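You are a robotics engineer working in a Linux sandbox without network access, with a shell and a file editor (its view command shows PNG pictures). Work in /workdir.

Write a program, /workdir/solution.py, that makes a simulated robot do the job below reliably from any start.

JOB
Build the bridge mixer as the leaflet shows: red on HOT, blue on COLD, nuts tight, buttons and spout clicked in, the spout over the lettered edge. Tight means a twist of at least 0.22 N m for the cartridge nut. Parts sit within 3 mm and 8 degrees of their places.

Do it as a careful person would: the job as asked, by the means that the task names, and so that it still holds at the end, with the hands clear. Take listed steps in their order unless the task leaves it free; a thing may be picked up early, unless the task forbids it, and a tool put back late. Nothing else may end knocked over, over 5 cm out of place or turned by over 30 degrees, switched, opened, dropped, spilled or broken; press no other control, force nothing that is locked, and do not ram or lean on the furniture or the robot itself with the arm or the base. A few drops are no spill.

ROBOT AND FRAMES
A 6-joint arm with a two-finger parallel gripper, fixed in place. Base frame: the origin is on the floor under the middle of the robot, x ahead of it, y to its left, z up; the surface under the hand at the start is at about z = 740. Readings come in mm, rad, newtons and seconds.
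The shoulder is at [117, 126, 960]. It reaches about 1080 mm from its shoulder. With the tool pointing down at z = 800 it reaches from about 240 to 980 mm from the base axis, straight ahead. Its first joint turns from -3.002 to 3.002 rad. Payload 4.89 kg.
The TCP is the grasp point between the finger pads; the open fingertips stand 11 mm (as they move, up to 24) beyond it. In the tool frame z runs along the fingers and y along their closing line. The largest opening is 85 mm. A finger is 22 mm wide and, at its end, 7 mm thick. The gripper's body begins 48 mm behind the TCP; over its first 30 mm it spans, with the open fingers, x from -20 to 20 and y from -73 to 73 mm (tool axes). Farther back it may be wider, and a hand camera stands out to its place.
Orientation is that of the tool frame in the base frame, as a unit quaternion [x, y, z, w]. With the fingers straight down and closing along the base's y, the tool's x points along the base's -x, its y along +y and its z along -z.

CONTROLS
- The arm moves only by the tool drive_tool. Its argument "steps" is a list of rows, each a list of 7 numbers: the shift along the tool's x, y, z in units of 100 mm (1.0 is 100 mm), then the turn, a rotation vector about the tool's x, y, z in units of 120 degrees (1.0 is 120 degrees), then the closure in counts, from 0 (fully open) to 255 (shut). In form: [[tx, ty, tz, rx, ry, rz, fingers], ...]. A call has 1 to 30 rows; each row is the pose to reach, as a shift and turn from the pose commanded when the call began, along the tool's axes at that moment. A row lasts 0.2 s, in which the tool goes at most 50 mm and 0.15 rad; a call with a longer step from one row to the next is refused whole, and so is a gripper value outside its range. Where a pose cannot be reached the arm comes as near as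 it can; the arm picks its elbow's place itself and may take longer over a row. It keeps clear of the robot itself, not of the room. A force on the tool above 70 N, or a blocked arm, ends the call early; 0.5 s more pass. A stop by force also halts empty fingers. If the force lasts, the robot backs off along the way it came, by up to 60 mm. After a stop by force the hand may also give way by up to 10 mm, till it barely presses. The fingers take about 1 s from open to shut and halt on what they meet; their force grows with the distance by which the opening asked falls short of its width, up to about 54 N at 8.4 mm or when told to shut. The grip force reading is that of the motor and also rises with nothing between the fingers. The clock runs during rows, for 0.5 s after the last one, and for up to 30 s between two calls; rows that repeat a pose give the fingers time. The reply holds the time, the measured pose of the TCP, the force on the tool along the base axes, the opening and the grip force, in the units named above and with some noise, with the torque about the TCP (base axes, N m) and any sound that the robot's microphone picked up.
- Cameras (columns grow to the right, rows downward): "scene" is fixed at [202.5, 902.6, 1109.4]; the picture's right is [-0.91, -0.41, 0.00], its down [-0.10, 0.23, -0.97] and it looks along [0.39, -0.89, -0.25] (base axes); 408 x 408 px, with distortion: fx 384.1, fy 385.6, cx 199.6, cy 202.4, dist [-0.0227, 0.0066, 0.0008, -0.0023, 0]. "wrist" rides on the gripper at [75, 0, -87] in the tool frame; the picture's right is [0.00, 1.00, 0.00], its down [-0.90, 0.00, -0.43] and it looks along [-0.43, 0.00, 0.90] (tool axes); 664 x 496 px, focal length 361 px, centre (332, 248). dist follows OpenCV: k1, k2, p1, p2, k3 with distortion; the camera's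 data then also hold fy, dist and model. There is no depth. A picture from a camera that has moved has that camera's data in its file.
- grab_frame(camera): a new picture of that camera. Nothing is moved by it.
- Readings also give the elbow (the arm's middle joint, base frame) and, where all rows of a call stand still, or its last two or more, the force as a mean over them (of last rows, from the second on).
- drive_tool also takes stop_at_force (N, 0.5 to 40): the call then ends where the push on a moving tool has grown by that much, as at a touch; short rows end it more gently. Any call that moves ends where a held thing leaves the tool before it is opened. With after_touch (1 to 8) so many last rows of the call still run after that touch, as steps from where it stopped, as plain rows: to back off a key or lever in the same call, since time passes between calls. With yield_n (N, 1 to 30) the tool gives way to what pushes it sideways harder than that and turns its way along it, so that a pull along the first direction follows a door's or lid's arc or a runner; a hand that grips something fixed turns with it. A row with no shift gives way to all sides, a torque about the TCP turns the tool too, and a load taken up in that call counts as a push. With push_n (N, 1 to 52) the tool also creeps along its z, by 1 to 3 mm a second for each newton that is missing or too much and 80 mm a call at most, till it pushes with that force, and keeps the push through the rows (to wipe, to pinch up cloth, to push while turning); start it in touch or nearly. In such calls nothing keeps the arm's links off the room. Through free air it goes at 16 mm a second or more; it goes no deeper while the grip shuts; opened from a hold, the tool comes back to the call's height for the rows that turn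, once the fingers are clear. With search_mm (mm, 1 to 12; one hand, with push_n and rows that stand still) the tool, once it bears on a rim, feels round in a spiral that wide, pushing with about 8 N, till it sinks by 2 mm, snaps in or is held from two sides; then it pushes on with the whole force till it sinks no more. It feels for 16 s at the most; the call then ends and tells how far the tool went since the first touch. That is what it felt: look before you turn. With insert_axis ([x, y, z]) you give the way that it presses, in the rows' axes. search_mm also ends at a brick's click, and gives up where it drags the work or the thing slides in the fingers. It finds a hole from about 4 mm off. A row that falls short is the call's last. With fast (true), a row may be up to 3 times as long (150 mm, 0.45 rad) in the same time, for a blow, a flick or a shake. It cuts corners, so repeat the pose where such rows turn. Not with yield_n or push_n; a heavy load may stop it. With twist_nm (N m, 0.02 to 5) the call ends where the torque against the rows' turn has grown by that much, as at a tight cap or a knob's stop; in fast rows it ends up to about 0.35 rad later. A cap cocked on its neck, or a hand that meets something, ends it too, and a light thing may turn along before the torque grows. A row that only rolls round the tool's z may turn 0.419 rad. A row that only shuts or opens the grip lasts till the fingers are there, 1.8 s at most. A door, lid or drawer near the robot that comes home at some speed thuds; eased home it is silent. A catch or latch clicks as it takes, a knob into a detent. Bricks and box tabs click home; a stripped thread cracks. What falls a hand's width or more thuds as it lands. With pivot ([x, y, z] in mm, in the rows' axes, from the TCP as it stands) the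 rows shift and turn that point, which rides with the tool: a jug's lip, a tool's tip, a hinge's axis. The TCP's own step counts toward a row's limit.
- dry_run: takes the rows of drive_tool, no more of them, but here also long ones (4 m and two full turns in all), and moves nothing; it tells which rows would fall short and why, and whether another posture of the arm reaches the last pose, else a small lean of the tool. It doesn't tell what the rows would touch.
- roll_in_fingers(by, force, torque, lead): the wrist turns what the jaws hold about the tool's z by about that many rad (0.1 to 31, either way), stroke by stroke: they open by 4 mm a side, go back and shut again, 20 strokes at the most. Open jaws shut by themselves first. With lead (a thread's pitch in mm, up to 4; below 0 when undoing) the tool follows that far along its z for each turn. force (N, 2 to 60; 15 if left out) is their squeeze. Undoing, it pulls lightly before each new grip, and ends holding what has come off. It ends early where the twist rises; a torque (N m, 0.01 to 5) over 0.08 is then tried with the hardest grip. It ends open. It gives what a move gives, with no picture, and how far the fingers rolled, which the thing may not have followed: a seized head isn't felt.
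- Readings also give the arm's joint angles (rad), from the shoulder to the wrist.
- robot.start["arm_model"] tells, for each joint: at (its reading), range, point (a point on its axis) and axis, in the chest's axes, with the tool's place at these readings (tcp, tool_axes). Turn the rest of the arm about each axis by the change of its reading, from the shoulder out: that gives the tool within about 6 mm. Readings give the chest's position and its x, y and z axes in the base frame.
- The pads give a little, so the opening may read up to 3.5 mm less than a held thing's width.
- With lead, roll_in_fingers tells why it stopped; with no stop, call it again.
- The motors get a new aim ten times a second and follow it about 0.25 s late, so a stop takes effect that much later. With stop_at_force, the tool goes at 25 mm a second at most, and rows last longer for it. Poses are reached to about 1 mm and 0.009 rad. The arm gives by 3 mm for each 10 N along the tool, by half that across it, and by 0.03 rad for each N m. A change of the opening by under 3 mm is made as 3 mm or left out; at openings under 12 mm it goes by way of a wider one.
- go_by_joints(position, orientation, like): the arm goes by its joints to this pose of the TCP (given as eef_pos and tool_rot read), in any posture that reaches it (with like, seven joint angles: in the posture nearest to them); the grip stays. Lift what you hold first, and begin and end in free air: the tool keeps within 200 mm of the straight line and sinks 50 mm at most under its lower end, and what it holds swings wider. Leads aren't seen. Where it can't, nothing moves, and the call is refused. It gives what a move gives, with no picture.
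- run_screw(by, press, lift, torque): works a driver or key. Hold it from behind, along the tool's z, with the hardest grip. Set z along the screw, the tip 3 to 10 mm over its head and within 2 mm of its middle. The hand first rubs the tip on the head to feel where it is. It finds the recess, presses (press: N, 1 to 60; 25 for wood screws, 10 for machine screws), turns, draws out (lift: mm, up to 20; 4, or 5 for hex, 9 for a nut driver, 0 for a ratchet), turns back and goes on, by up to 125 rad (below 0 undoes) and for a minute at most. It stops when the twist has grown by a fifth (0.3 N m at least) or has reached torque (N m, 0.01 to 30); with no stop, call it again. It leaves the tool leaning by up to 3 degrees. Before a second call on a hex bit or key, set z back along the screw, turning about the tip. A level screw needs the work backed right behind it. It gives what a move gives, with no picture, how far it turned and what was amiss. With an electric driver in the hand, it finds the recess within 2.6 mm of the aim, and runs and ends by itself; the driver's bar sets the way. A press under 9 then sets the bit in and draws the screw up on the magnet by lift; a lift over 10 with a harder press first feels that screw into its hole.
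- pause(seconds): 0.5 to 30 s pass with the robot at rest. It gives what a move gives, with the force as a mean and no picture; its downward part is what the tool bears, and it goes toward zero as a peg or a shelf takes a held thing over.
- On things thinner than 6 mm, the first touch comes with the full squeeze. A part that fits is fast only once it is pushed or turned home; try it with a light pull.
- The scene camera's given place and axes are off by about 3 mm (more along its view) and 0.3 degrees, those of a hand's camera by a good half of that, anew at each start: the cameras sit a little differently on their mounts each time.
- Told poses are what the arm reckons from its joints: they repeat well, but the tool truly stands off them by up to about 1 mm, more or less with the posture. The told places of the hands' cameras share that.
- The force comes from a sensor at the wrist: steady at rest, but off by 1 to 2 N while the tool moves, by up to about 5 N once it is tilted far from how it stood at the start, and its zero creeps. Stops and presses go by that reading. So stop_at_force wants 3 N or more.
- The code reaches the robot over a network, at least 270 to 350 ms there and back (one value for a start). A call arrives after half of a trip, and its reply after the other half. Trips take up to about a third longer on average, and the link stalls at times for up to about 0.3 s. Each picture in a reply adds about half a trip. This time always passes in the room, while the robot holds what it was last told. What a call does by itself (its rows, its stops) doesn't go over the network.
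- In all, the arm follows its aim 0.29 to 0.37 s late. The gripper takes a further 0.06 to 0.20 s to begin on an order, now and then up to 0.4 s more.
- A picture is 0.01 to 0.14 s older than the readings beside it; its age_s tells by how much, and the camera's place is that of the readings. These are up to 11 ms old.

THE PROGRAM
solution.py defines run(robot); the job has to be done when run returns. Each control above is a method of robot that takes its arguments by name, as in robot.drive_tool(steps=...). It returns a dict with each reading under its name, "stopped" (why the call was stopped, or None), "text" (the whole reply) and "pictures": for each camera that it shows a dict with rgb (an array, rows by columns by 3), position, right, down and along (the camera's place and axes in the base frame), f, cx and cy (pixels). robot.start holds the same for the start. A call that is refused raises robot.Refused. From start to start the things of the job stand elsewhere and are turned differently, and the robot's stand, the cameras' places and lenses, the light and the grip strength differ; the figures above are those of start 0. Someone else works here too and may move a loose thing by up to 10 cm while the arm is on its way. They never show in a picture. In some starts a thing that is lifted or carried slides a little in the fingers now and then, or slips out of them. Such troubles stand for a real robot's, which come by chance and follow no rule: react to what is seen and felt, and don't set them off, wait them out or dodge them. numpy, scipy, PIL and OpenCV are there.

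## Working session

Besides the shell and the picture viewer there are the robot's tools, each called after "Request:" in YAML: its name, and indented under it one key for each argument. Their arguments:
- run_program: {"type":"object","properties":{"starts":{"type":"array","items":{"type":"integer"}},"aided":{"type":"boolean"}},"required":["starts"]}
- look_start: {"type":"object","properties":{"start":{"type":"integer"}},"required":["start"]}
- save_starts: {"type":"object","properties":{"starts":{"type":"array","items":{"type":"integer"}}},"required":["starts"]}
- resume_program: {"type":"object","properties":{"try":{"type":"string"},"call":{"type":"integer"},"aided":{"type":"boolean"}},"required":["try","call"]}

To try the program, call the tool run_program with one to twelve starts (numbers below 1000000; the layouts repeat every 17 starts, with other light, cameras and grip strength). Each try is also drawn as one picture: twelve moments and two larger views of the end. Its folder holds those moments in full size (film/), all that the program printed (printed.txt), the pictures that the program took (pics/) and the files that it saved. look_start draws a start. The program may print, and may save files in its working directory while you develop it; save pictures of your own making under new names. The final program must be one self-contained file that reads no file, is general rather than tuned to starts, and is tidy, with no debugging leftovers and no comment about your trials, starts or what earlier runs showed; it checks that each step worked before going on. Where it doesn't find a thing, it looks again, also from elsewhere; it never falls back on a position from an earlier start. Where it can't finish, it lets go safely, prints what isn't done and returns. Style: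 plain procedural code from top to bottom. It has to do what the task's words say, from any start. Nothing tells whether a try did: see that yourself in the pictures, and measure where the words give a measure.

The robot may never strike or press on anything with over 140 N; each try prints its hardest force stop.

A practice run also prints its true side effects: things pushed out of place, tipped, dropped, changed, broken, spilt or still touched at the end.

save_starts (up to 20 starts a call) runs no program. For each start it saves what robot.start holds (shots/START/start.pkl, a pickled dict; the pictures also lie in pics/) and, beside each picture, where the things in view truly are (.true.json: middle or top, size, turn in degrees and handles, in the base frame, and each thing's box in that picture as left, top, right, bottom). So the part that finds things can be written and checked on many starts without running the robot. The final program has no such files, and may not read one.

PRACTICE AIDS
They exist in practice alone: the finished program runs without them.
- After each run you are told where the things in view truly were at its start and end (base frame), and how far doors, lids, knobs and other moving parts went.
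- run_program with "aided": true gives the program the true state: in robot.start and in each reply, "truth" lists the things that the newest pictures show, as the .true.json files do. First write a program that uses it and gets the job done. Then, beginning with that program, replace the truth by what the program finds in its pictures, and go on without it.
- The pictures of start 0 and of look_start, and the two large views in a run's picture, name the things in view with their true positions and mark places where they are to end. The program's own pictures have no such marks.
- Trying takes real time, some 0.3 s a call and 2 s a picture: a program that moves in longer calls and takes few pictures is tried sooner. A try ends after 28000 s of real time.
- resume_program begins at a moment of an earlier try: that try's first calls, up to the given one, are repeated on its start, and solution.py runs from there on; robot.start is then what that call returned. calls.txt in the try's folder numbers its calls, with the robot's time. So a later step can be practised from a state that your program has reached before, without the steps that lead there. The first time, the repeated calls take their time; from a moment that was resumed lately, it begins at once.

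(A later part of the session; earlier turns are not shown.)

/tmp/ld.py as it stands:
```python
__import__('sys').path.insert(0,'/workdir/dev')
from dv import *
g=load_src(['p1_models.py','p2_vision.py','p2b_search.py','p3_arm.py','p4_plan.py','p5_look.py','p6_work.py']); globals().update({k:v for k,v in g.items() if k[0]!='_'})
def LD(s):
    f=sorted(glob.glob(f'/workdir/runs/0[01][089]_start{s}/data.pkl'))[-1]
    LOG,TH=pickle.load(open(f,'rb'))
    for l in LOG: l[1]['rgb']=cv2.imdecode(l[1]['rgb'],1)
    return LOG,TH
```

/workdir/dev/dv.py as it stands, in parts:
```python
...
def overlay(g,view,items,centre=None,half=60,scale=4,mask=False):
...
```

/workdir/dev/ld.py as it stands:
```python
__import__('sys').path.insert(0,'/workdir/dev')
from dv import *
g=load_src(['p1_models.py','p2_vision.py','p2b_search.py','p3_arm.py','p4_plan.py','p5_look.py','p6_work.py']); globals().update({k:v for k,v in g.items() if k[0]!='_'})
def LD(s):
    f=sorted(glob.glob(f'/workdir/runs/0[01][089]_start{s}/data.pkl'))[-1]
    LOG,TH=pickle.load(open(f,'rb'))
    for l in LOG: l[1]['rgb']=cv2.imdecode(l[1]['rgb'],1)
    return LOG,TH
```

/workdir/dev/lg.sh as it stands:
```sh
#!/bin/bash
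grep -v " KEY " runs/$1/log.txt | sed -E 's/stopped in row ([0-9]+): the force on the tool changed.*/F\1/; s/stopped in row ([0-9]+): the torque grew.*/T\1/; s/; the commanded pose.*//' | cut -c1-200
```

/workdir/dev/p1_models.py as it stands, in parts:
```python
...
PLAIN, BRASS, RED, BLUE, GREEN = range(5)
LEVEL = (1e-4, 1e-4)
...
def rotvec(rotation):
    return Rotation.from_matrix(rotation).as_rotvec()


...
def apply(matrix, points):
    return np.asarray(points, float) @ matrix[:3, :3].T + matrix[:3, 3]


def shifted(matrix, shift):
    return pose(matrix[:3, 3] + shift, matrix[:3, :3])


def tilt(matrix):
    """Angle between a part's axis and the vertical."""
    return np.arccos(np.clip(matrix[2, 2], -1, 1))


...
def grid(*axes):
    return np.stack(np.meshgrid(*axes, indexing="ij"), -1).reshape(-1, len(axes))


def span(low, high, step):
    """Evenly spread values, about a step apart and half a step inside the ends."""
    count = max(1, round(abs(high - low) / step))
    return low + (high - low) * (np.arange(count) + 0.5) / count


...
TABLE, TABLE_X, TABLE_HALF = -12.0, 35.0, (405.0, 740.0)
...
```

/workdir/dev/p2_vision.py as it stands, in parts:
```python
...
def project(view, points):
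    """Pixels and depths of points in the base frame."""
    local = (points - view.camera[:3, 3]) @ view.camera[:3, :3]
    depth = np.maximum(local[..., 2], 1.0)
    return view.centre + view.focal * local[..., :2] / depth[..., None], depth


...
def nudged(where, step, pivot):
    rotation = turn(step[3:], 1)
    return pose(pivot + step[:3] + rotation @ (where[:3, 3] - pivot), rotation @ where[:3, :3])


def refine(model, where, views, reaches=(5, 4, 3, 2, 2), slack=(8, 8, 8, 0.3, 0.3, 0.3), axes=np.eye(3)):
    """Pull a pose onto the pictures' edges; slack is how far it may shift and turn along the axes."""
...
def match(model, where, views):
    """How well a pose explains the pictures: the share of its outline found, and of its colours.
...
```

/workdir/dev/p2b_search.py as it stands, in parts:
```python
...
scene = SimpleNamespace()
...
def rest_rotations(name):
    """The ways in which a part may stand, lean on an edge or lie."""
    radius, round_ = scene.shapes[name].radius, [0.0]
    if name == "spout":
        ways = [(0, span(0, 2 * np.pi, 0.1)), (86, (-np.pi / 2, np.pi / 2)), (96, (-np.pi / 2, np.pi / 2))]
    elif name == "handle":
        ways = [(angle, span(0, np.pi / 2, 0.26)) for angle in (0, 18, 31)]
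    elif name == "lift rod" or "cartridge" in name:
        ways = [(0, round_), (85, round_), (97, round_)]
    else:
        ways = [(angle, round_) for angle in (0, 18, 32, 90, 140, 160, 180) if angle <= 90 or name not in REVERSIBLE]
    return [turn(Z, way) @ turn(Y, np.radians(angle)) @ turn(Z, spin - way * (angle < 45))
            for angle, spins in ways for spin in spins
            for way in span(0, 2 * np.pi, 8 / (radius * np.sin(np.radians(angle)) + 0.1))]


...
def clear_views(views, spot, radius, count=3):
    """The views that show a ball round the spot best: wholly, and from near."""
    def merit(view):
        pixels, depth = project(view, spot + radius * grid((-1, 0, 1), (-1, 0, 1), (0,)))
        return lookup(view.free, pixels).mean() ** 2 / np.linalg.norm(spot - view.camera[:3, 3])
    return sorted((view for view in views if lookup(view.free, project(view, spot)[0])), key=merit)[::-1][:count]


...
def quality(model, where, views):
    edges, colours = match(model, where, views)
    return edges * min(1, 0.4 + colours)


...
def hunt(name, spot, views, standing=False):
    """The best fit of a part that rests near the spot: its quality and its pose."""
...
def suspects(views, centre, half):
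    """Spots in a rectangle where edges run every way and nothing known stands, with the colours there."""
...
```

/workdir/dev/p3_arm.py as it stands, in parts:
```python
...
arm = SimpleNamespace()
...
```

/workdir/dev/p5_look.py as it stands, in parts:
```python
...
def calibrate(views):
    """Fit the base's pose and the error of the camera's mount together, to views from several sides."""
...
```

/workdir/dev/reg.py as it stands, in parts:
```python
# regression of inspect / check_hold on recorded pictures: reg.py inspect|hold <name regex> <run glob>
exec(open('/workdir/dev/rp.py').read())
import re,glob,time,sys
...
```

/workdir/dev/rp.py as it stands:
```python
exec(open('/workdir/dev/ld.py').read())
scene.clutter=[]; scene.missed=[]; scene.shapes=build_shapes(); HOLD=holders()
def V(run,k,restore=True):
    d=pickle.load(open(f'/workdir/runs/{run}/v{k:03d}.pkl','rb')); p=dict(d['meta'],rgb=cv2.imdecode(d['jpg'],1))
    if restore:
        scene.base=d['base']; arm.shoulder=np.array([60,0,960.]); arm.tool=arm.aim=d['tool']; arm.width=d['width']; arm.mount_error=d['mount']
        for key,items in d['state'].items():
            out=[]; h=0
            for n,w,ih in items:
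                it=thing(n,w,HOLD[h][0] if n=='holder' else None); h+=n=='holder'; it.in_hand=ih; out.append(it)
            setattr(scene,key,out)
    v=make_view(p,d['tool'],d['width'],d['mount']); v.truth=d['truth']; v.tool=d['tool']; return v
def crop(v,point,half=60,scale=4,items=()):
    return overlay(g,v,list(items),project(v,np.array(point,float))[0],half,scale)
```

View /tmp/s.png

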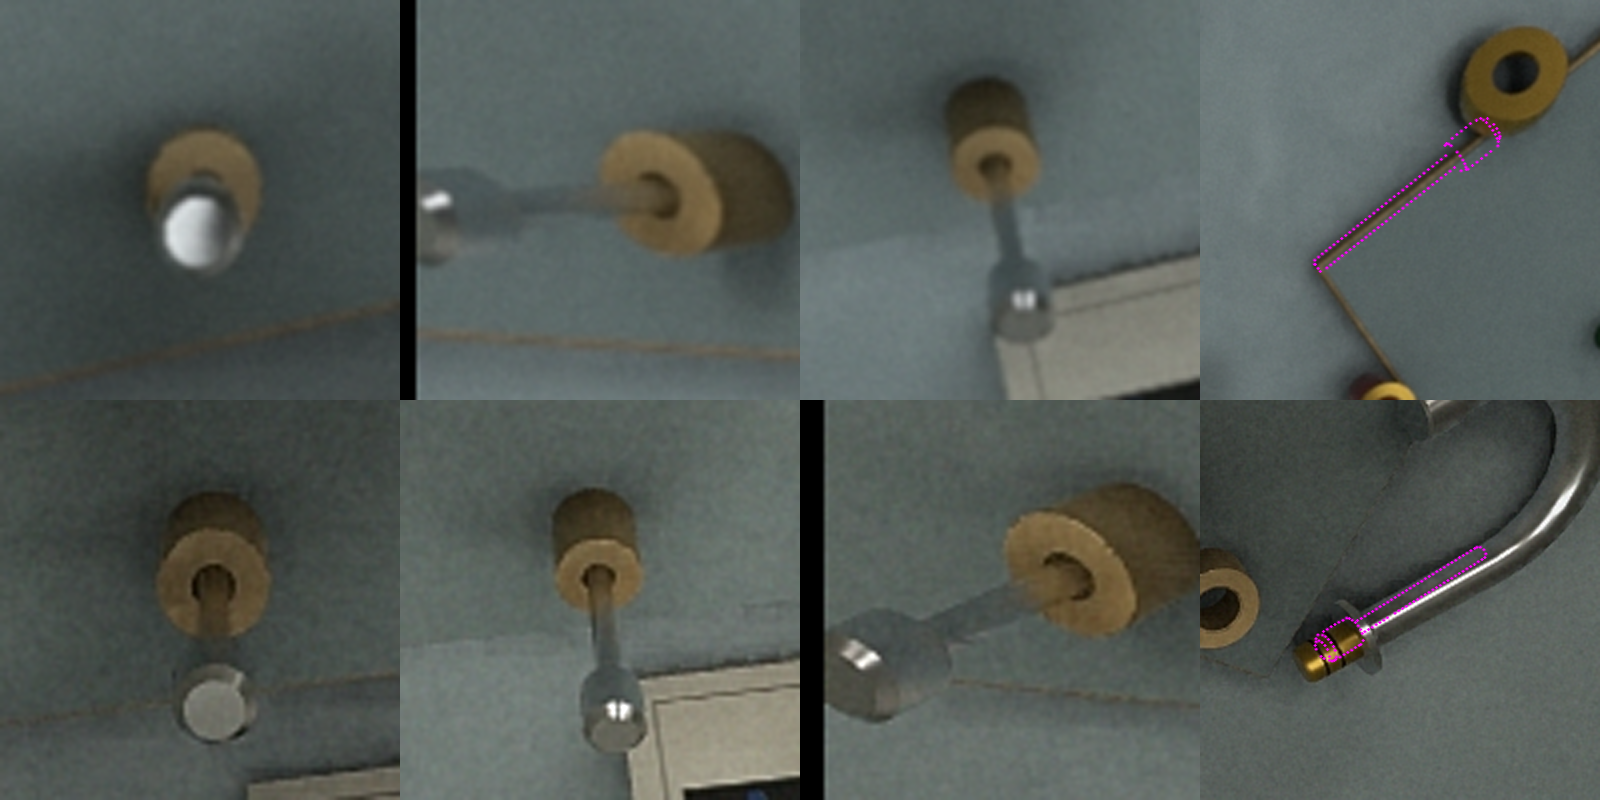

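```bash
cd /workdir; export OMP_NUM_THREADS=1 OPENBLAS_NUM_THREADS=1; grep -m1 "stock missing" runs/0{16,20}*/log.txt | grep -v "\[\]"; cat > /tmp/a.py <<'E'
exec(open('/workdir/dev/rp.py').read())
import re,glob
m=scene.shapes['lift rod']
def rih(views,off=(0,0,0),lim=0.05):
    holder=scene.fixed[3]
    views=clear_views(views,apply(holder.where,50*Z),25)
    seat=shifted(refine(holder.model,holder.where,views,(4,3,2,2),(1,1,0.01,*LEVEL,1e-3)),off)
    G=[nudged(seat,np.r_[0,0,0,l,0],apply(seat,12*Z)) for l in grid(*[span(-lim,lim,0.014)]*2)]
    G=sorted(G,key=lambda w:-quality(m,w,views))[:3]
    F=[refine(m,w,views,(3,2,2),(0.3,0.3,0.7,0.01,0.01,0.01)) for w in G]
    w=max(F,key=lambda w:quality(m,w,views))
    return '%.2f/%.2f t%.1f z%.1f'%(quality(m,seat,views),quality(m,w,views),np.degrees(tilt(w)),w[2,3]-seat[2,3]) if not any(off) else '%.2f'%quality(m,w,views), (seat[:2,3]-holder.where[:2,3]).round(1)
for f in sorted(glob.glob('/workdir/runs/016*/log.txt')+glob.glob('/workdir/runs/020*/log.txt')):
    run=f.split('/')[-2]; vs=[V(run,k) for k in range(14,24)]
    out=[run,*rih(vs),'null',rih(vs,(-30,0,0))[0],rih(vs,(0,-30,0))[0]]
    mm=re.search(r' p(\d+) inspect lift rod .* tilt 0/0',open(f).read())
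    if mm:
        k=int(mm.group(1)); vs=[V(run,j) for j in (k-1,k)]; out+=['close',rih(vs)[0]]; scene.loose=[]; out+=['null',rih(vs,(-30,0,0))[0],rih(vs,(0,-30,0))[0]]
    print(*out)
E
python3 /tmp/a.py
```

```text
runs/020_start41/log.txt:  79 p23 stock missing ['blue cartridge', 'spout'] real 601
016_start18 0.42/0.42 t0.1 z-0.3 [0.4 0. ] null 0.05 0.06 close 0.51/0.53 t0.1 z-0.2 null 0.05 0.04
016_start19 0.41/0.45 t0.3 z0.1 [ 0.2 -0.1] null 0.07 0.07 close 0.40/0.43 t0.2 z-0.1 null 0.05 0.05
016_start21 0.31/0.31 t0.4 z0.2 [0.3 0.6] null 0.05 0.07 close 0.44/0.44 t0.1 z-0.1 null 0.05 0.03
016_start22 0.40/0.42 t0.4 z0.2 [0.5 0.3] null 0.06 0.03 close 0.35/0.36 t0.0 z0.0 null 0.04 0.03
016_start25 0.51/0.49 t0.1 z-0.3 [0.2 0.2] null 0.07 0.03 close 0.44/0.50 t0.1 z-0.7 null 0.05 0.05
016_start26 0.35/0.36 t0.0 z-0.3 [0.2 0.2] null 0.06 0.03 close 0.34/0.34 t0.0 z-0.6 null 0.04 0.04
016_start28 0.43/0.45 t0.0 z-0.3 [ 0.2 -0.1] null 0.08 0.04 close 0.52/0.54 t0.1 z0.1 null 0.06 0.04
016_start29 0.45/0.46 t0.3 z-0.1 [0.5 0.3] null 0.06 0.02 close 0.38/0.39 t0.1 z-0.3 null 0.04 0.04
016_start30 0.46/0.44 t0.0 z-0.1 [0.5 0.3] null 0.07 0.02 close 0.48/0.51 t0.2 z-0.1 null 0.05 0.03
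016_start31 0.41/0.47 t0.3 z0.3 [0.1 0.5] null 0.05 0.07 close 0.47/0.47 t0.1 z-0.2 null 0.05 0.04
016_start32 0.44/0.46 t0.4 z0.4 [ 0.5 -0. ] null 0.06 0.02 close 0.44/0.45 t0.0 z-0.2 null 0.05 0.03
016_start33 0.35/0.37 t0.2 z0.4 [0.5 0.6] null 0.07 0.03 close 0.32/0.34 t0.2 z-0.2 null 0.05 0.03
020_start34 0.28/0.34 t0.9 z-0.2 [-0.1 -0.7] null 0.05 0.06 close 0.38/0.40 t0.1 z-0.0 null 0.06 0.03
020_start35 0.30/0.29 t0.2 z-0.2 [-0.1  0. ] null 0.05 0.06
020_start36 0.44/0.51 t0.5 z0.3 [-0.   0.1] null 0.08 0.11 close 0.50/0.51 t0.1 z-0.3 null 0.03 0.04
020_start37 0.49/0.49 t0.2 z0.2 [ 0.3 -0.2] null 0.09 0.04 close 0.44/0.45 t0.1 z-0.2 null 0.06 0.03
020_start38 0.34/0.39 t1.0 z0.2 [ 0.1 -0.5] null 0.06 0.06 close 0.42/0.46 t0.1 z-0.4 null 0.06 0.03
020_start39 0.39/0.39 t0.6 z0.3 [ 0.  -0.3] null 0.06 0.02 close 0.35/0.35 t0.1 z0.1 null 0.04 0.03
020_start40 0.20/0.31 t1.4 z-0.6 [ 0.1 -1.8] null 0.06 0.05
020_start41 0.24/0.24 t0.1 z-0.4 [-0.2  0.6] null 0.05 0.03
020_start42 0.47/0.47 t0.3 z-0.3 [ 0.  -0.2] null 0.07 0.03 close 0.47/0.47 t0.1 z-0.1 null 0.05 0.04
020_start43 0.43/0.43 t0.5 z-0.0 [-0.2 -0.2] null 0.07 0.02 close 0.42/0.46 t0.1 z-0.3 null 0.08 0.05
020_start44 0.45/0.46 t0.1 z0.2 [0.3 0.1] null 0.04 0.05 close 0.46/0.48 t0.1 z-0.2 null 0.05 0.03
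020_start45 0.43/0.44 t0.4 z0.2 [0.2 0.1] null 0.07 0.02 close 0.53/0.52 t0.1 z0.0 null 0.05 0.05
```

```bash
cd /workdir; export OMP_NUM_THREADS=1 OPENBLAS_NUM_THREADS=1; for s in 40 41; do bash dev/lg.sh 020_start$s | grep -E "base \(|inspect|stock" | head -24 | cut -c1-130; done; cat > /tmp/a.py <<'E'
exec(open('/workdir/dev/rp.py').read())
run='020_start41'; vs=[V(run,k) for k in range(9,24)]
print({k:v for k,v in pickle.load(open(f'/workdir/runs/{run}/v020.pkl','rb'))['meta'].items()})
ims=[]
for name,tn in (('blue cartridge','blue cartridge'),('spout','swan-neck spout')):
    t=[t for v in vs for t in v.truth if t['name']==tn][0]; m=scene.shapes[name]
    S=[e for e in suspects(vs,apply(scene.base,(TABLE_X,0,0)),(300,540)) if e[0]==(BLUE if 'blue' in name else BRASS)]
    print(t['centre'],[(e[1].round(),round(e[2],2)) for e in S[:9]])
    e=min(S,key=lambda e:np.linalg.norm(e[1]-t['centre'])); q,w=hunt(name,e[1],vs); print(q,apply(w,m.middle)-t['centre'],np.degrees(tilt(w)))
    ims.append(np.hstack([overlay(g,v,[(m,w)],project(v,np.array(t['centre']))[0],100,2) for v in (clear_views(vs,e[1],m.radius)*3)[:3]]))
cv2.imwrite('/tmp/s.png',np.vstack(ims))
E
python3 /tmp/a.py
```

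```text
  25 p8 base (659.8 35.5 752.0) mount (-1.3 1.3 0.3) leaflet (899.9 1.3 740.0)
  81 p23 stock missing [] real 572
 119 p25 inspect red cartridge 0.46 0.46 0.46 moved (-0.8 -0.7 0.2) ERR(0.2 0.7 -0.0) tilt 0/0 yaw-2
 150 p30 inspect blue cartridge 0.36 0.35 0.36 moved (-1.7 -0.3 1.1) ERR(0.4 0.6 -0.0) tilt 0/0 yaw-18
 185 p36 inspect nut 0.49 0.48 0.49 moved (1.2 -0.5 -0.3) ERR(-0.1 -0.2 0.1) tilt 91/90
 216 p40 inspect nut 0.47 0.48 0.48 moved (0.8 -0.2 0.2) ERR(0.4 -0.0 0.1) tilt 0/0
 305 p45 inspect nut 0.52 0.52 0.53 moved (-0.5 1.0 0.6) ERR(0.1 0.1 0.1) tilt 0/0
 395 p50 inspect shroud 0.39 0.36 0.39 moved (-0.0 -2.7 -2.0) ERR(0.2 0.2 -0.0) tilt 0/0
 431 p55 inspect shroud 0.44 0.44 0.44 moved (1.0 0.5 0.7) ERR(-0.4 0.1 -0.6) tilt 17/18
 467 p60 inspect handle 0.38 0.38 0.38 moved (-0.5 0.2 -0.1) ERR(-0.1 0.2 -0.0) tilt 0/0 yaw+0
 498 p65 inspect handle 0.44 0.44 0.44 moved (1.2 -1.1 0.9) ERR(0.3 0.1 -0.0) tilt 0/0 yaw+0
 529 p70 inspect red button 0.49 0.52 0.52 moved (-0.2 -1.4 0.3) ERR(-0.5 0.1 0.4) tilt 0/0
 572 p75 inspect blue button 0.50 0.54 0.54 moved (0.5 -2.3 -2.2) ERR(-0.1 0.4 0.4) tilt 0/0
 618 p80 inspect limiter 0.52 0.52 0.52 moved (-0.7 -1.1 0.1) ERR(-0.1 0.2 0.3) tilt 0/0
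 657 p85 inspect ring 0.46 0.45 0.46 moved (0.8 -0.0 -1.7) ERR(0.2 0.3 -0.0) tilt 0/0
 691 p90 inspect lift rod 0.38 0.39 0.39 moved (-0.9 -0.3 -1.7) ERR(0.9 1.5 0.6) tilt 3/0
 724 p95 inspect spout 0.39 0.38 0.39 moved (0.4 -0.4 0.1) ERR(-0.3 -0.5 -1.9) tilt 97/97
 761 p99 inspect spout 0.39 0.59 0.39 moved (1.5 -2.9 -3.5) ERR(2.0 0.2 -1.1) tilt 94/95
  24 p8 base (760.6 85.7 752.6) mount (1.7 0.8 -3.3) leaflet (999.6 98.4 740.6)
  79 p23 stock missing ['blue cartridge', 'spout'] real 601
 116 p25 inspect red cartridge 0.29 0.32 0.37 moved (-2.9 -2.4 6.7) ERR(1.8 0.2 0.6) tilt 0/0 yaw+2
 221 p53 stock missing [] real 740
 253 p55 inspect blue cartridge 0.33 0.31 0.33 moved (-1.6 1.7 3.8) ERR(1.4 -0.1 0.6) tilt 0/0 yaw+0
 291 p62 inspect nut 0.41 0.43 0.43 moved (-3.6 -0.1 -0.5) ERR(-0.4 1.4 0.7) tilt 0/0
 381 p68 inspect nut 0.38 0.38 0.38 moved (-2.8 -0.1 4.2) ERR(0.9 -0.3 2.1) tilt 33/35
 481 p74 inspect shroud 0.32 0.34 0.34 moved (1.7 -0.2 1.2) ERR(1.2 -0.2 0.6) tilt 0/0
 497 p78 inspect shroud 0.04 0.18 0.18 moved (15.2 10.5 20.3) ERR(94.5 -49.7 20.9) tilt 121/0
 510 p82 stock missing [] real 1208
 519 p84 inspect shroud 0.31 0.33 0.33 moved (-2.2 -0.2 1.0) ERR(-0.1 0.5 0.6) tilt 0/0
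 552 p89 inspect shroud 0.34 0.34 0.34 moved (2.2 1.5 -2.6) ERR(1.3 1.5 -0.9) tilt 20/23
 598 p95 inspect handle 0.36 0.34 0.36 moved (4.0 1.0 -1.3) ERR(1.3 0.3 0.6) tilt 0/0 yaw+0
 633 p100 inspect handle 0.41 0.36 0.41 moved (-2.1 3.4 -0.5) ERR(-0.0 1.6 0.6) tilt 0/0 yaw+0
 654 p105 inspect handle 0.41 0.32 0.41 moved (-0.5 0.6 2.1) ERR(-0.2 1.5 0.6) tilt 0/0 yaw+0
 697 p111 inspect red button 0.44 0.48 0.48 moved (-0.5 0.5 -0.6) ERR(-0.1 0.6 1.0) tilt 0/0
 724 p117 stock missing [] real 1485
 736 p120 inspect red button 0.45 0.45 0.45 moved (-2.1 0.8 0.7) ERR(0.2 1.1 1.0) tilt 0/0
 779 p125 inspect blue button 0.47 0.47 0.47 moved (-0.4 1.5 -2.9) ERR(0.2 0.5 1.0) tilt 0/0
 825 p130 inspect limiter 0.49 0.54 0.54 moved (-2.6 0.3 0.5) ERR(1.2 0.1 0.9) tilt 0/0
 862 p136 stock missing [] real 1677
 874 p139 inspect limiter 0.43 0.43 0.43 moved (1.2 0.5 -0.7) ERR(1.9 0.8 0.9) tilt 0/180
 912 p144 inspect ring 0.45 0.45 0.45 moved (-1.9 -1.2 2.0) ERR(-0.4 0.5 0.5) tilt 0/0
 951 p149 inspect lift rod 0.25 0.31 0.31 moved (-4.6 -2.7 6.3) ERR(-16.2 579.9 -47.0) tilt 86/0
{'position': array([ 839.6, -104.3, 1052.5]), 'right': array([0.1358, 0.9907, 0.0059]), 'down': array([ 0.7873, -0.1115,  0.6064]), 'along': array([ 0.6014, -0.0778, -0.7951]), 'f': 361.1, 'cx': 332.0, 'cy': 248.0, 'age_s': 0.034}
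[863.0, 131.0, 787.0] [(array([928., 158., 765.]), np.float64(0.47)), (array([868., 133., 765.]), np.float64(0.2))]
0.28239226875656526 [-1.31525357 -1.5771156   7.64998409] 0.9837455703565489
[880.0, 446.0, 758.0] [(array([ 673., -262.,  753.]), np.float64(0.67)), (array([668., 243., 765.]), np.float64(0.58)), (array([953., 438., 753.]), np.float64(0.41)), (array([ 608., -207.,  753.]), np.float64(0.35)), (array([868., 133., 765.]), np.float64(0.28)), (array([648., 348., 753.]), np.float64(0.06)), (array([648., 168., 753.]), np.float64(0.06)), (array([648.,  93., 753.]), np.float64(0.06))]
0.2900033816007188 [ 2.20639514 -0.91476452 -7.03477083] 89.4660140497976
```

View /tmp/s.png

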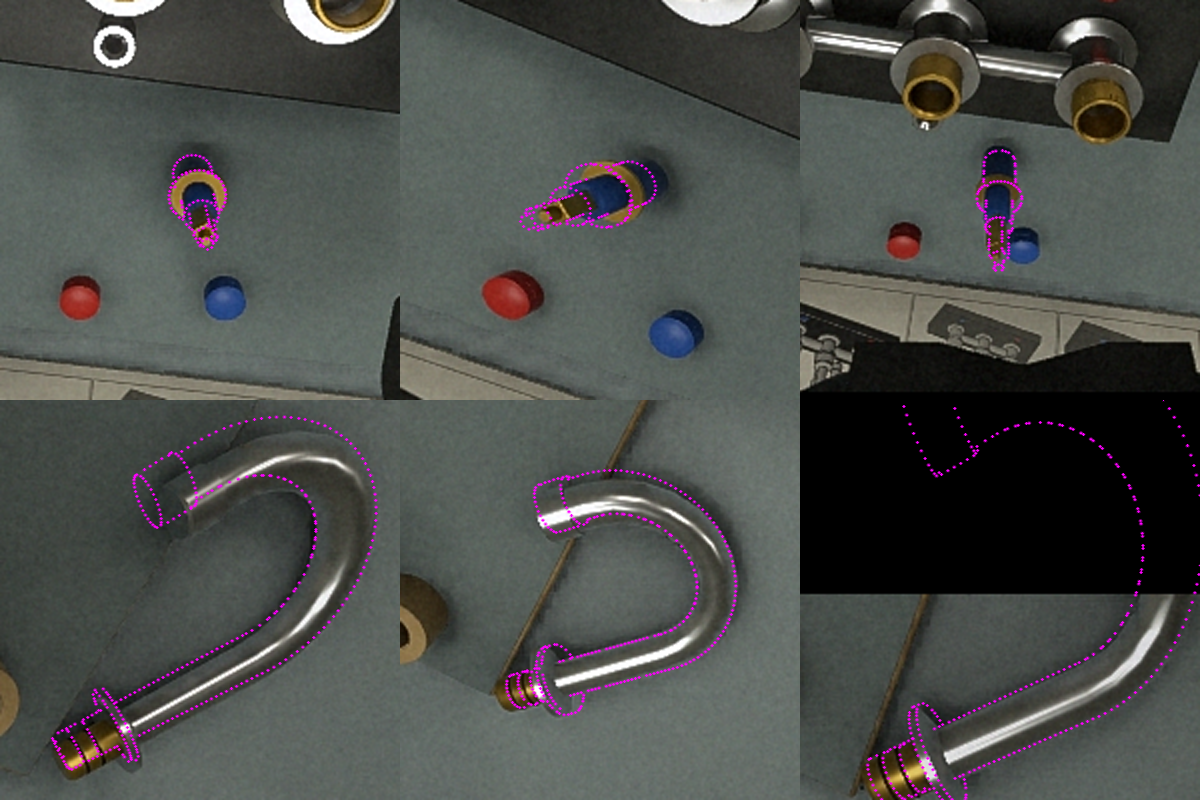

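```bash
cd /workdir; export OMP_NUM_THREADS=1 OPENBLAS_NUM_THREADS=1; cat > /tmp/a.py <<'E'
exec(open('/workdir/dev/rp.py').read())
B=scene.shapes['base']
for run in ('020_start41','020_start40','020_start42','016_start33'):
    d=pickle.load(open(f'/workdir/runs/{run}/v009.pkl','rb'))
    vs=[V(run,k) for k in range(2,9)]
    for v in vs: v.camera=v.camera@d['mount']
    scene.base=d['base']; arm.mount_error=d['mount']
    def rep(): print(run,arm.mount_error[:3,3].round(1),np.degrees(rotvec(arm.mount_error[:3,:3])).round(2),scene.base[:3,3].round(1),[round(float(match(B,scene.base,[v])[0]),2) for v in vs])
    rep(); calibrate(vs); rep()
    more=[V(run,k,False) for k in (10,11,12,15,16,17)]
    for k,v in zip(list(range(2,9))+[10,11,12,15,16,17],vs+more):
        w=refine(B,scene.base,[v],(6,4,3,2),(3,3,.01,*LEVEL,.01))
        print('  ',k,(w[:3,3]-scene.base[:3,3]).round(1),'%.2f %.2f'%(match(B,scene.base,[v])[0],match(B,w,[v])[0]),pickle.load(open(f'/workdir/runs/{run}/v{k:03d}.pkl','rb'))['meta']['age_s'],round(v.faint,3))
E
python3 /tmp/a.py
```

```text
020_start41 [ 1.7  0.8 -3.3] [-0.08 -0.83  0.51] [760.6  85.7 752.6] [0.61, 0.44, 0.73, 0.72, 0.47, 0.58, 0.65]
020_start41 [ 1.9  0.8 -3.2] [-0.07 -0.95  0.87] [760.5  85.6 752.5] [0.63, 0.43, 0.74, 0.71, 0.48, 0.58, 0.65]
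   2 [-0.1 -0.3  0. ] 0.63 0.66 0.032 0.03
   3 [0.7 0.6 0. ] 0.43 0.53 0.039 0.033
   4 [-0.1  0.1  0. ] 0.74 0.75 0.036 0.034
   5 [ 0.  -0.2 -0. ] 0.71 0.73 0.023 0.034
   6 [-0.6  0.4 -0. ] 0.48 0.52 0.043 0.031
   7 [ 0.2 -0.4 -0. ] 0.58 0.62 0.024 0.032
   8 [0.3 0.  0. ] 0.65 0.65 0.019 0.031
   10 [ 3.9 -1.5 -0. ] 0.22 0.63 0.022 0.026
   11 [-0.1 -1.5 -0. ] 0.35 0.74 0.036 0.028
   12 [-3.1 -1.5 -0. ] 0.10 0.67 0.021 0.026
   15 [-3.2  0.7 -0. ] 0.11 0.66 0.02 0.031
   16 [-0.1  0.6 -0. ] 0.57 0.74 0.021 0.034
   17 [3.5 0.1 0. ] 0.19 0.71 0.042 0.03
020_start40 [-1.3  1.3  0.3] [-0.07  0.45 -0.29] [659.8  35.5 752. ] [0.72, 0.6, 0.72, 0.73, 0.61, 0.75, 0.62]
020_start40 [-1.3  1.3  0.3] [-0.06  0.47 -0.36] [659.8  35.5 752. ] [0.73, 0.6, 0.72, 0.73, 0.61, 0.75, 0.62]
   2 [ 0.1  0.  -0. ] 0.73 0.72 0.115 0.02
   3 [-0.4  0.2 -0. ] 0.60 0.61 0.138 0.022
   4 [-0.  -0.1  0. ] 0.72 0.73 0.126 0.023
   5 [-0.  -0.1  0. ] 0.73 0.74 0.14 0.023
   6 [0.2 0.1 0. ] 0.61 0.63 0.123 0.022
   7 [-0. -0. -0.] 0.75 0.74 0.135 0.02
   8 [ 0.4 -0.   0. ] 0.62 0.62 0.128 0.021
   10 [-1.7  1.5 -0. ] 0.24 0.64 0.129 0.018
   11 [ 0.3  1.4 -0. ] 0.39 0.73 0.135 0.017
   12 [ 2.5  1.6 -0. ] 0.34 0.66 0.131 0.017
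   15 [ 2.3 -0.1 -0. ] 0.24 0.70 0.109 0.02
   16 [ 0.1 -0.5 -0. ] 0.63 0.72 0.109 0.025
   17 [-2.  -0.6 -0. ] 0.12 0.70 0.132 0.022
020_start42 [-0.5 -2.5  1.1] [-0.02  0.01  0.14] [710.2  85.4 751.8] [0.73, 0.63, 0.71, 0.75, 0.6, 0.73, 0.59]
020_start42 [-0.5 -2.5  1.1] [-0.02  0.01  0.17] [710.2  85.4 751.8] [0.74, 0.63, 0.71, 0.75, 0.6, 0.73, 0.59]
   2 [ 0.   0.2 -0. ] 0.74 0.74 0.034 0.017
   3 [-0.3  0.1 -0. ] 0.63 0.63 0.051 0.02
   4 [0.1 0.  0. ] 0.71 0.72 0.038 0.02
   5 [-0. -0.  0.] 0.75 0.75 0.025 0.02
   6 [-0.3 -0.3 -0. ] 0.60 0.62 0.041 0.018
   7 [ 0.2 -0.  -0. ] 0.73 0.73 0.048 0.017
   8 [ 0.5 -0.   0. ] 0.59 0.62 0.029 0.018
   10 [ 0.   0.7 -0. ] 0.55 0.61 0.032 0.014
   11 [ 0.3 -0.  -0. ] 0.71 0.70 0.051 0.015
   12 [ 0.9 -0.1 -0. ] 0.60 0.67 0.046 0.014
   15 [ 0.4 -0.3 -0. ] 0.62 0.71 0.046 0.017
   16 [-0.  -0.2  0. ] 0.71 0.73 0.021 0.02
   17 [-0.3  0.3  0. ] 0.63 0.73 0.05 0.017
016_start33 [ 1.7 -1.1 -0.4] [ 0.01 -0.18  0.05] [759.9  36.4 752.4] [0.72, 0.58, 0.63, 0.71, 0.56, 0.69, 0.53]
016_start33 [ 1.8 -1.1 -0.4] [ 0.01 -0.2   0.1 ] [759.9  36.4 752.4] [0.72, 0.58, 0.63, 0.71, 0.56, 0.69, 0.53]
   2 [0. 0. 0.] 0.72 0.71 0.034 0.022
   3 [ 0.1  0.1 -0. ] 0.58 0.59 0.023 0.027
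   4 [-0.2  0.   0. ] 0.63 0.64 0.039 0.026
   5 [0.  0.1 0. ] 0.71 0.72 0.023 0.025
   6 [-0.5 -0.3 -0. ] 0.56 0.60 0.019 0.025
   7 [ 0.1 -0.2 -0. ] 0.69 0.70 0.018 0.023
   8 [ 0.7 -0.1  0. ] 0.53 0.58 0.046 0.023
   10 [ 1.1 -0.5 -0. ] 0.43 0.58 0.036 0.019
   11 [ 0.2 -0.8 -0. ] 0.58 0.70 0.044 0.02
   12 [-0.2 -0.8 -0. ] 0.47 0.64 0.045 0.021
   15 [-0.8  0.4 -0. ] 0.39 0.72 0.047 0.024
   16 [-0.2  0.2 -0. ] 0.63 0.66 0.021 0.027
   17 [ 1.1  0.3 -0. ] 0.27 0.69 0.023 0.024
```

```bash
cd /workdir; export OMP_NUM_THREADS=1 OPENBLAS_NUM_THREADS=1; cat > /tmp/a.py <<'E'
exec(open('/workdir/dev/rp.py').read())
B=scene.shapes['base']
for run in ['020_start%d'%s for s in (41,40,34,35,38,42,43)]+['016_start33']:
    d=pickle.load(open(f'/workdir/runs/{run}/v009.pkl','rb'))
    vs=[V(run,k) for k in range(2,9)]
    for v in vs: v.camera=v.camera@d['mount']
    scene.base=d['base']; arm.mount_error=d['mount']
    vs+=[V(run,k,False) for k in (10,11,12,15,16,17)]
    def rep(): print(run,arm.mount_error[:3,3].round(1),np.degrees(rotvec(arm.mount_error[:3,:3])).round(2),scene.base[:3,3].round(1),np.degrees(rotvec(scene.base[:3,:3]))[2].round(2),' '.join('%.2f'%match(B,scene.base,[v])[0] for v in vs))
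    rep(); calibrate(vs); rep(); calibrate(vs); rep()
E
python3 /tmp/a.py
```

```text
020_start41 [ 1.7  0.8 -3.3] [-0.08 -0.83  0.51] [760.6  85.7 752.6] -0.83 0.61 0.44 0.73 0.72 0.47 0.58 0.65 0.22 0.34 0.09 0.12 0.61 0.18
020_start41 [ 1.6  1.1 -3.8] [-0.06 -0.62 -0.32] [760.7  85.8 752.9] 0.04 0.59 0.50 0.71 0.73 0.42 0.55 0.65 0.57 0.63 0.65 0.68 0.72 0.61
020_start41 [ 1.6  1.1 -3.8] [-0.06 -0.62 -0.32] [760.7  85.8 752.9] 0.04 0.59 0.50 0.72 0.73 0.42 0.55 0.65 0.56 0.62 0.65 0.68 0.72 0.61
020_start40 [-1.3  1.3  0.3] [-0.07  0.45 -0.29] [659.8  35.5 752. ] 0.58 0.72 0.60 0.72 0.73 0.61 0.75 0.62 0.24 0.39 0.34 0.24 0.64 0.13
020_start40 [-0.8  1.5  0.1] [-0.05  0.23  0.22] [659.9  35.4 752.1] 0.04 0.73 0.57 0.72 0.74 0.61 0.73 0.61 0.63 0.73 0.65 0.70 0.70 0.71
020_start40 [-0.8  1.5  0.1] [-0.05  0.23  0.22] [659.9  35.4 752.1] 0.04 0.73 0.57 0.72 0.74 0.61 0.73 0.61 0.64 0.73 0.65 0.70 0.70 0.71
020_start34 [-0.6  0.2  1.5] [-0.16  0.09  0.07] [610.1 -15.8 752.3] 0.15 0.72 0.52 0.70 0.71 0.62 0.73 0.59 0.47 0.69 0.44 0.24 0.69 0.26
020_start34 [-0.5  0.3  1.4] [-0.15  0.03  0.32] [610.1 -15.8 752.4] -0.12 0.71 0.51 0.71 0.70 0.62 0.73 0.59 0.62 0.70 0.61 0.70 0.68 0.69
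020_start34 [-0.5  0.3  1.4] [-0.15  0.02  0.32] [610.1 -15.8 752.4] -0.12 0.71 0.51 0.71 0.70 0.62 0.73 0.60 0.62 0.70 0.62 0.70 0.68 0.69
020_start35 [-0.2 -1.4  0.6] [-0.11 -0.04 -0.03] [659.5  35.2 751.2] 0.06 0.69 0.57 0.64 0.67 0.56 0.69 0.51 0.53 0.64 0.57 0.56 0.65 0.62
020_start35 [ 0.  -1.8  0.6] [-0.18 -0.1   0.05] [659.5  35.2 751.2] -0.01 0.69 0.58 0.64 0.66 0.57 0.69 0.49 0.55 0.67 0.57 0.67 0.65 0.64
020_start35 [-0.  -1.8  0.6] [-0.18 -0.1   0.05] [659.5  35.2 751.2] -0.01 0.69 0.58 0.64 0.66 0.57 0.69 0.49 0.55 0.67 0.57 0.67 0.65 0.64
020_start38 [-0.6  0.8  1.7] [-0.07  0.08 -0.34] [660.2 -15.2 751.8] 0.21 0.75 0.64 0.75 0.75 0.64 0.75 0.68 0.45 0.75 0.50 0.33 0.74 0.50
020_start38 [-0.6  0.6  1.6] [-0.1   0.02 -0.11] [660.2 -15.3 751.9] -0.03 0.75 0.64 0.75 0.75 0.65 0.75 0.67 0.68 0.75 0.68 0.68 0.77 0.68
020_start38 [-0.6  0.7  1.6] [-0.1   0.02 -0.11] [660.2 -15.3 751.9] -0.03 0.75 0.64 0.75 0.75 0.65 0.75 0.67 0.68 0.75 0.68 0.68 0.78 0.68
020_start42 [-0.5 -2.5  1.1] [-0.02  0.01  0.14] [710.2  85.4 751.8] 0.07 0.73 0.63 0.71 0.75 0.60 0.73 0.59 0.55 0.71 0.60 0.62 0.72 0.63
020_start42 [-0.3 -2.8  1.3] [-0.07 -0.03  0.21] [710.2  85.4 751.8] -0.01 0.72 0.63 0.72 0.75 0.61 0.72 0.59 0.57 0.70 0.61 0.69 0.73 0.68
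020_start42 [-0.3 -2.8  1.3] [-0.07 -0.03  0.21] [710.2  85.4 751.8] -0.01 0.72 0.63 0.72 0.75 0.61 0.72 0.59 0.57 0.70 0.61 0.69 0.73 0.68
020_start43 [0.4 0.  5.6] [ 0.02  0.01 -0.19] [759.7  35.  751.7] 0.18 0.76 0.65 0.74 0.75 0.65 0.77 0.65 0.45 0.67 0.43 0.37 0.73 0.48
020_start43 [ 0.4 -0.1  5.5] [-0.   -0.04  0.02] [759.8  35.  751.7] -0.02 0.76 0.66 0.74 0.74 0.65 0.77 0.65 0.60 0.72 0.66 0.73 0.74 0.73
020_start43 [ 0.4 -0.1  5.5] [-0.   -0.04  0.02] [759.8  35.  751.7] -0.02 0.76 0.66 0.74 0.73 0.65 0.77 0.65 0.61 0.72 0.66 0.73 0.73 0.72
016_start33 [ 1.7 -1.1 -0.4] [ 0.01 -0.18  0.05] [759.9  36.4 752.4] -0.15 0.72 0.58 0.63 0.71 0.56 0.69 0.53 0.44 0.58 0.48 0.41 0.63 0.28
016_start33 [ 1.6 -1.1 -0.5] [ 0.   -0.09 -0.18] [760.   36.4 752.5] 0.1 0.71 0.58 0.61 0.72 0.54 0.69 0.53 0.58 0.70 0.61 0.69 0.63 0.69
016_start33 [ 1.6 -1.1 -0.5] [ 0.   -0.1  -0.18] [760.   36.4 752.5] 0.1 0.71 0.58 0.61 0.72 0.54 0.69 0.53 0.58 0.70 0.61 0.69 0.63 0.68
```

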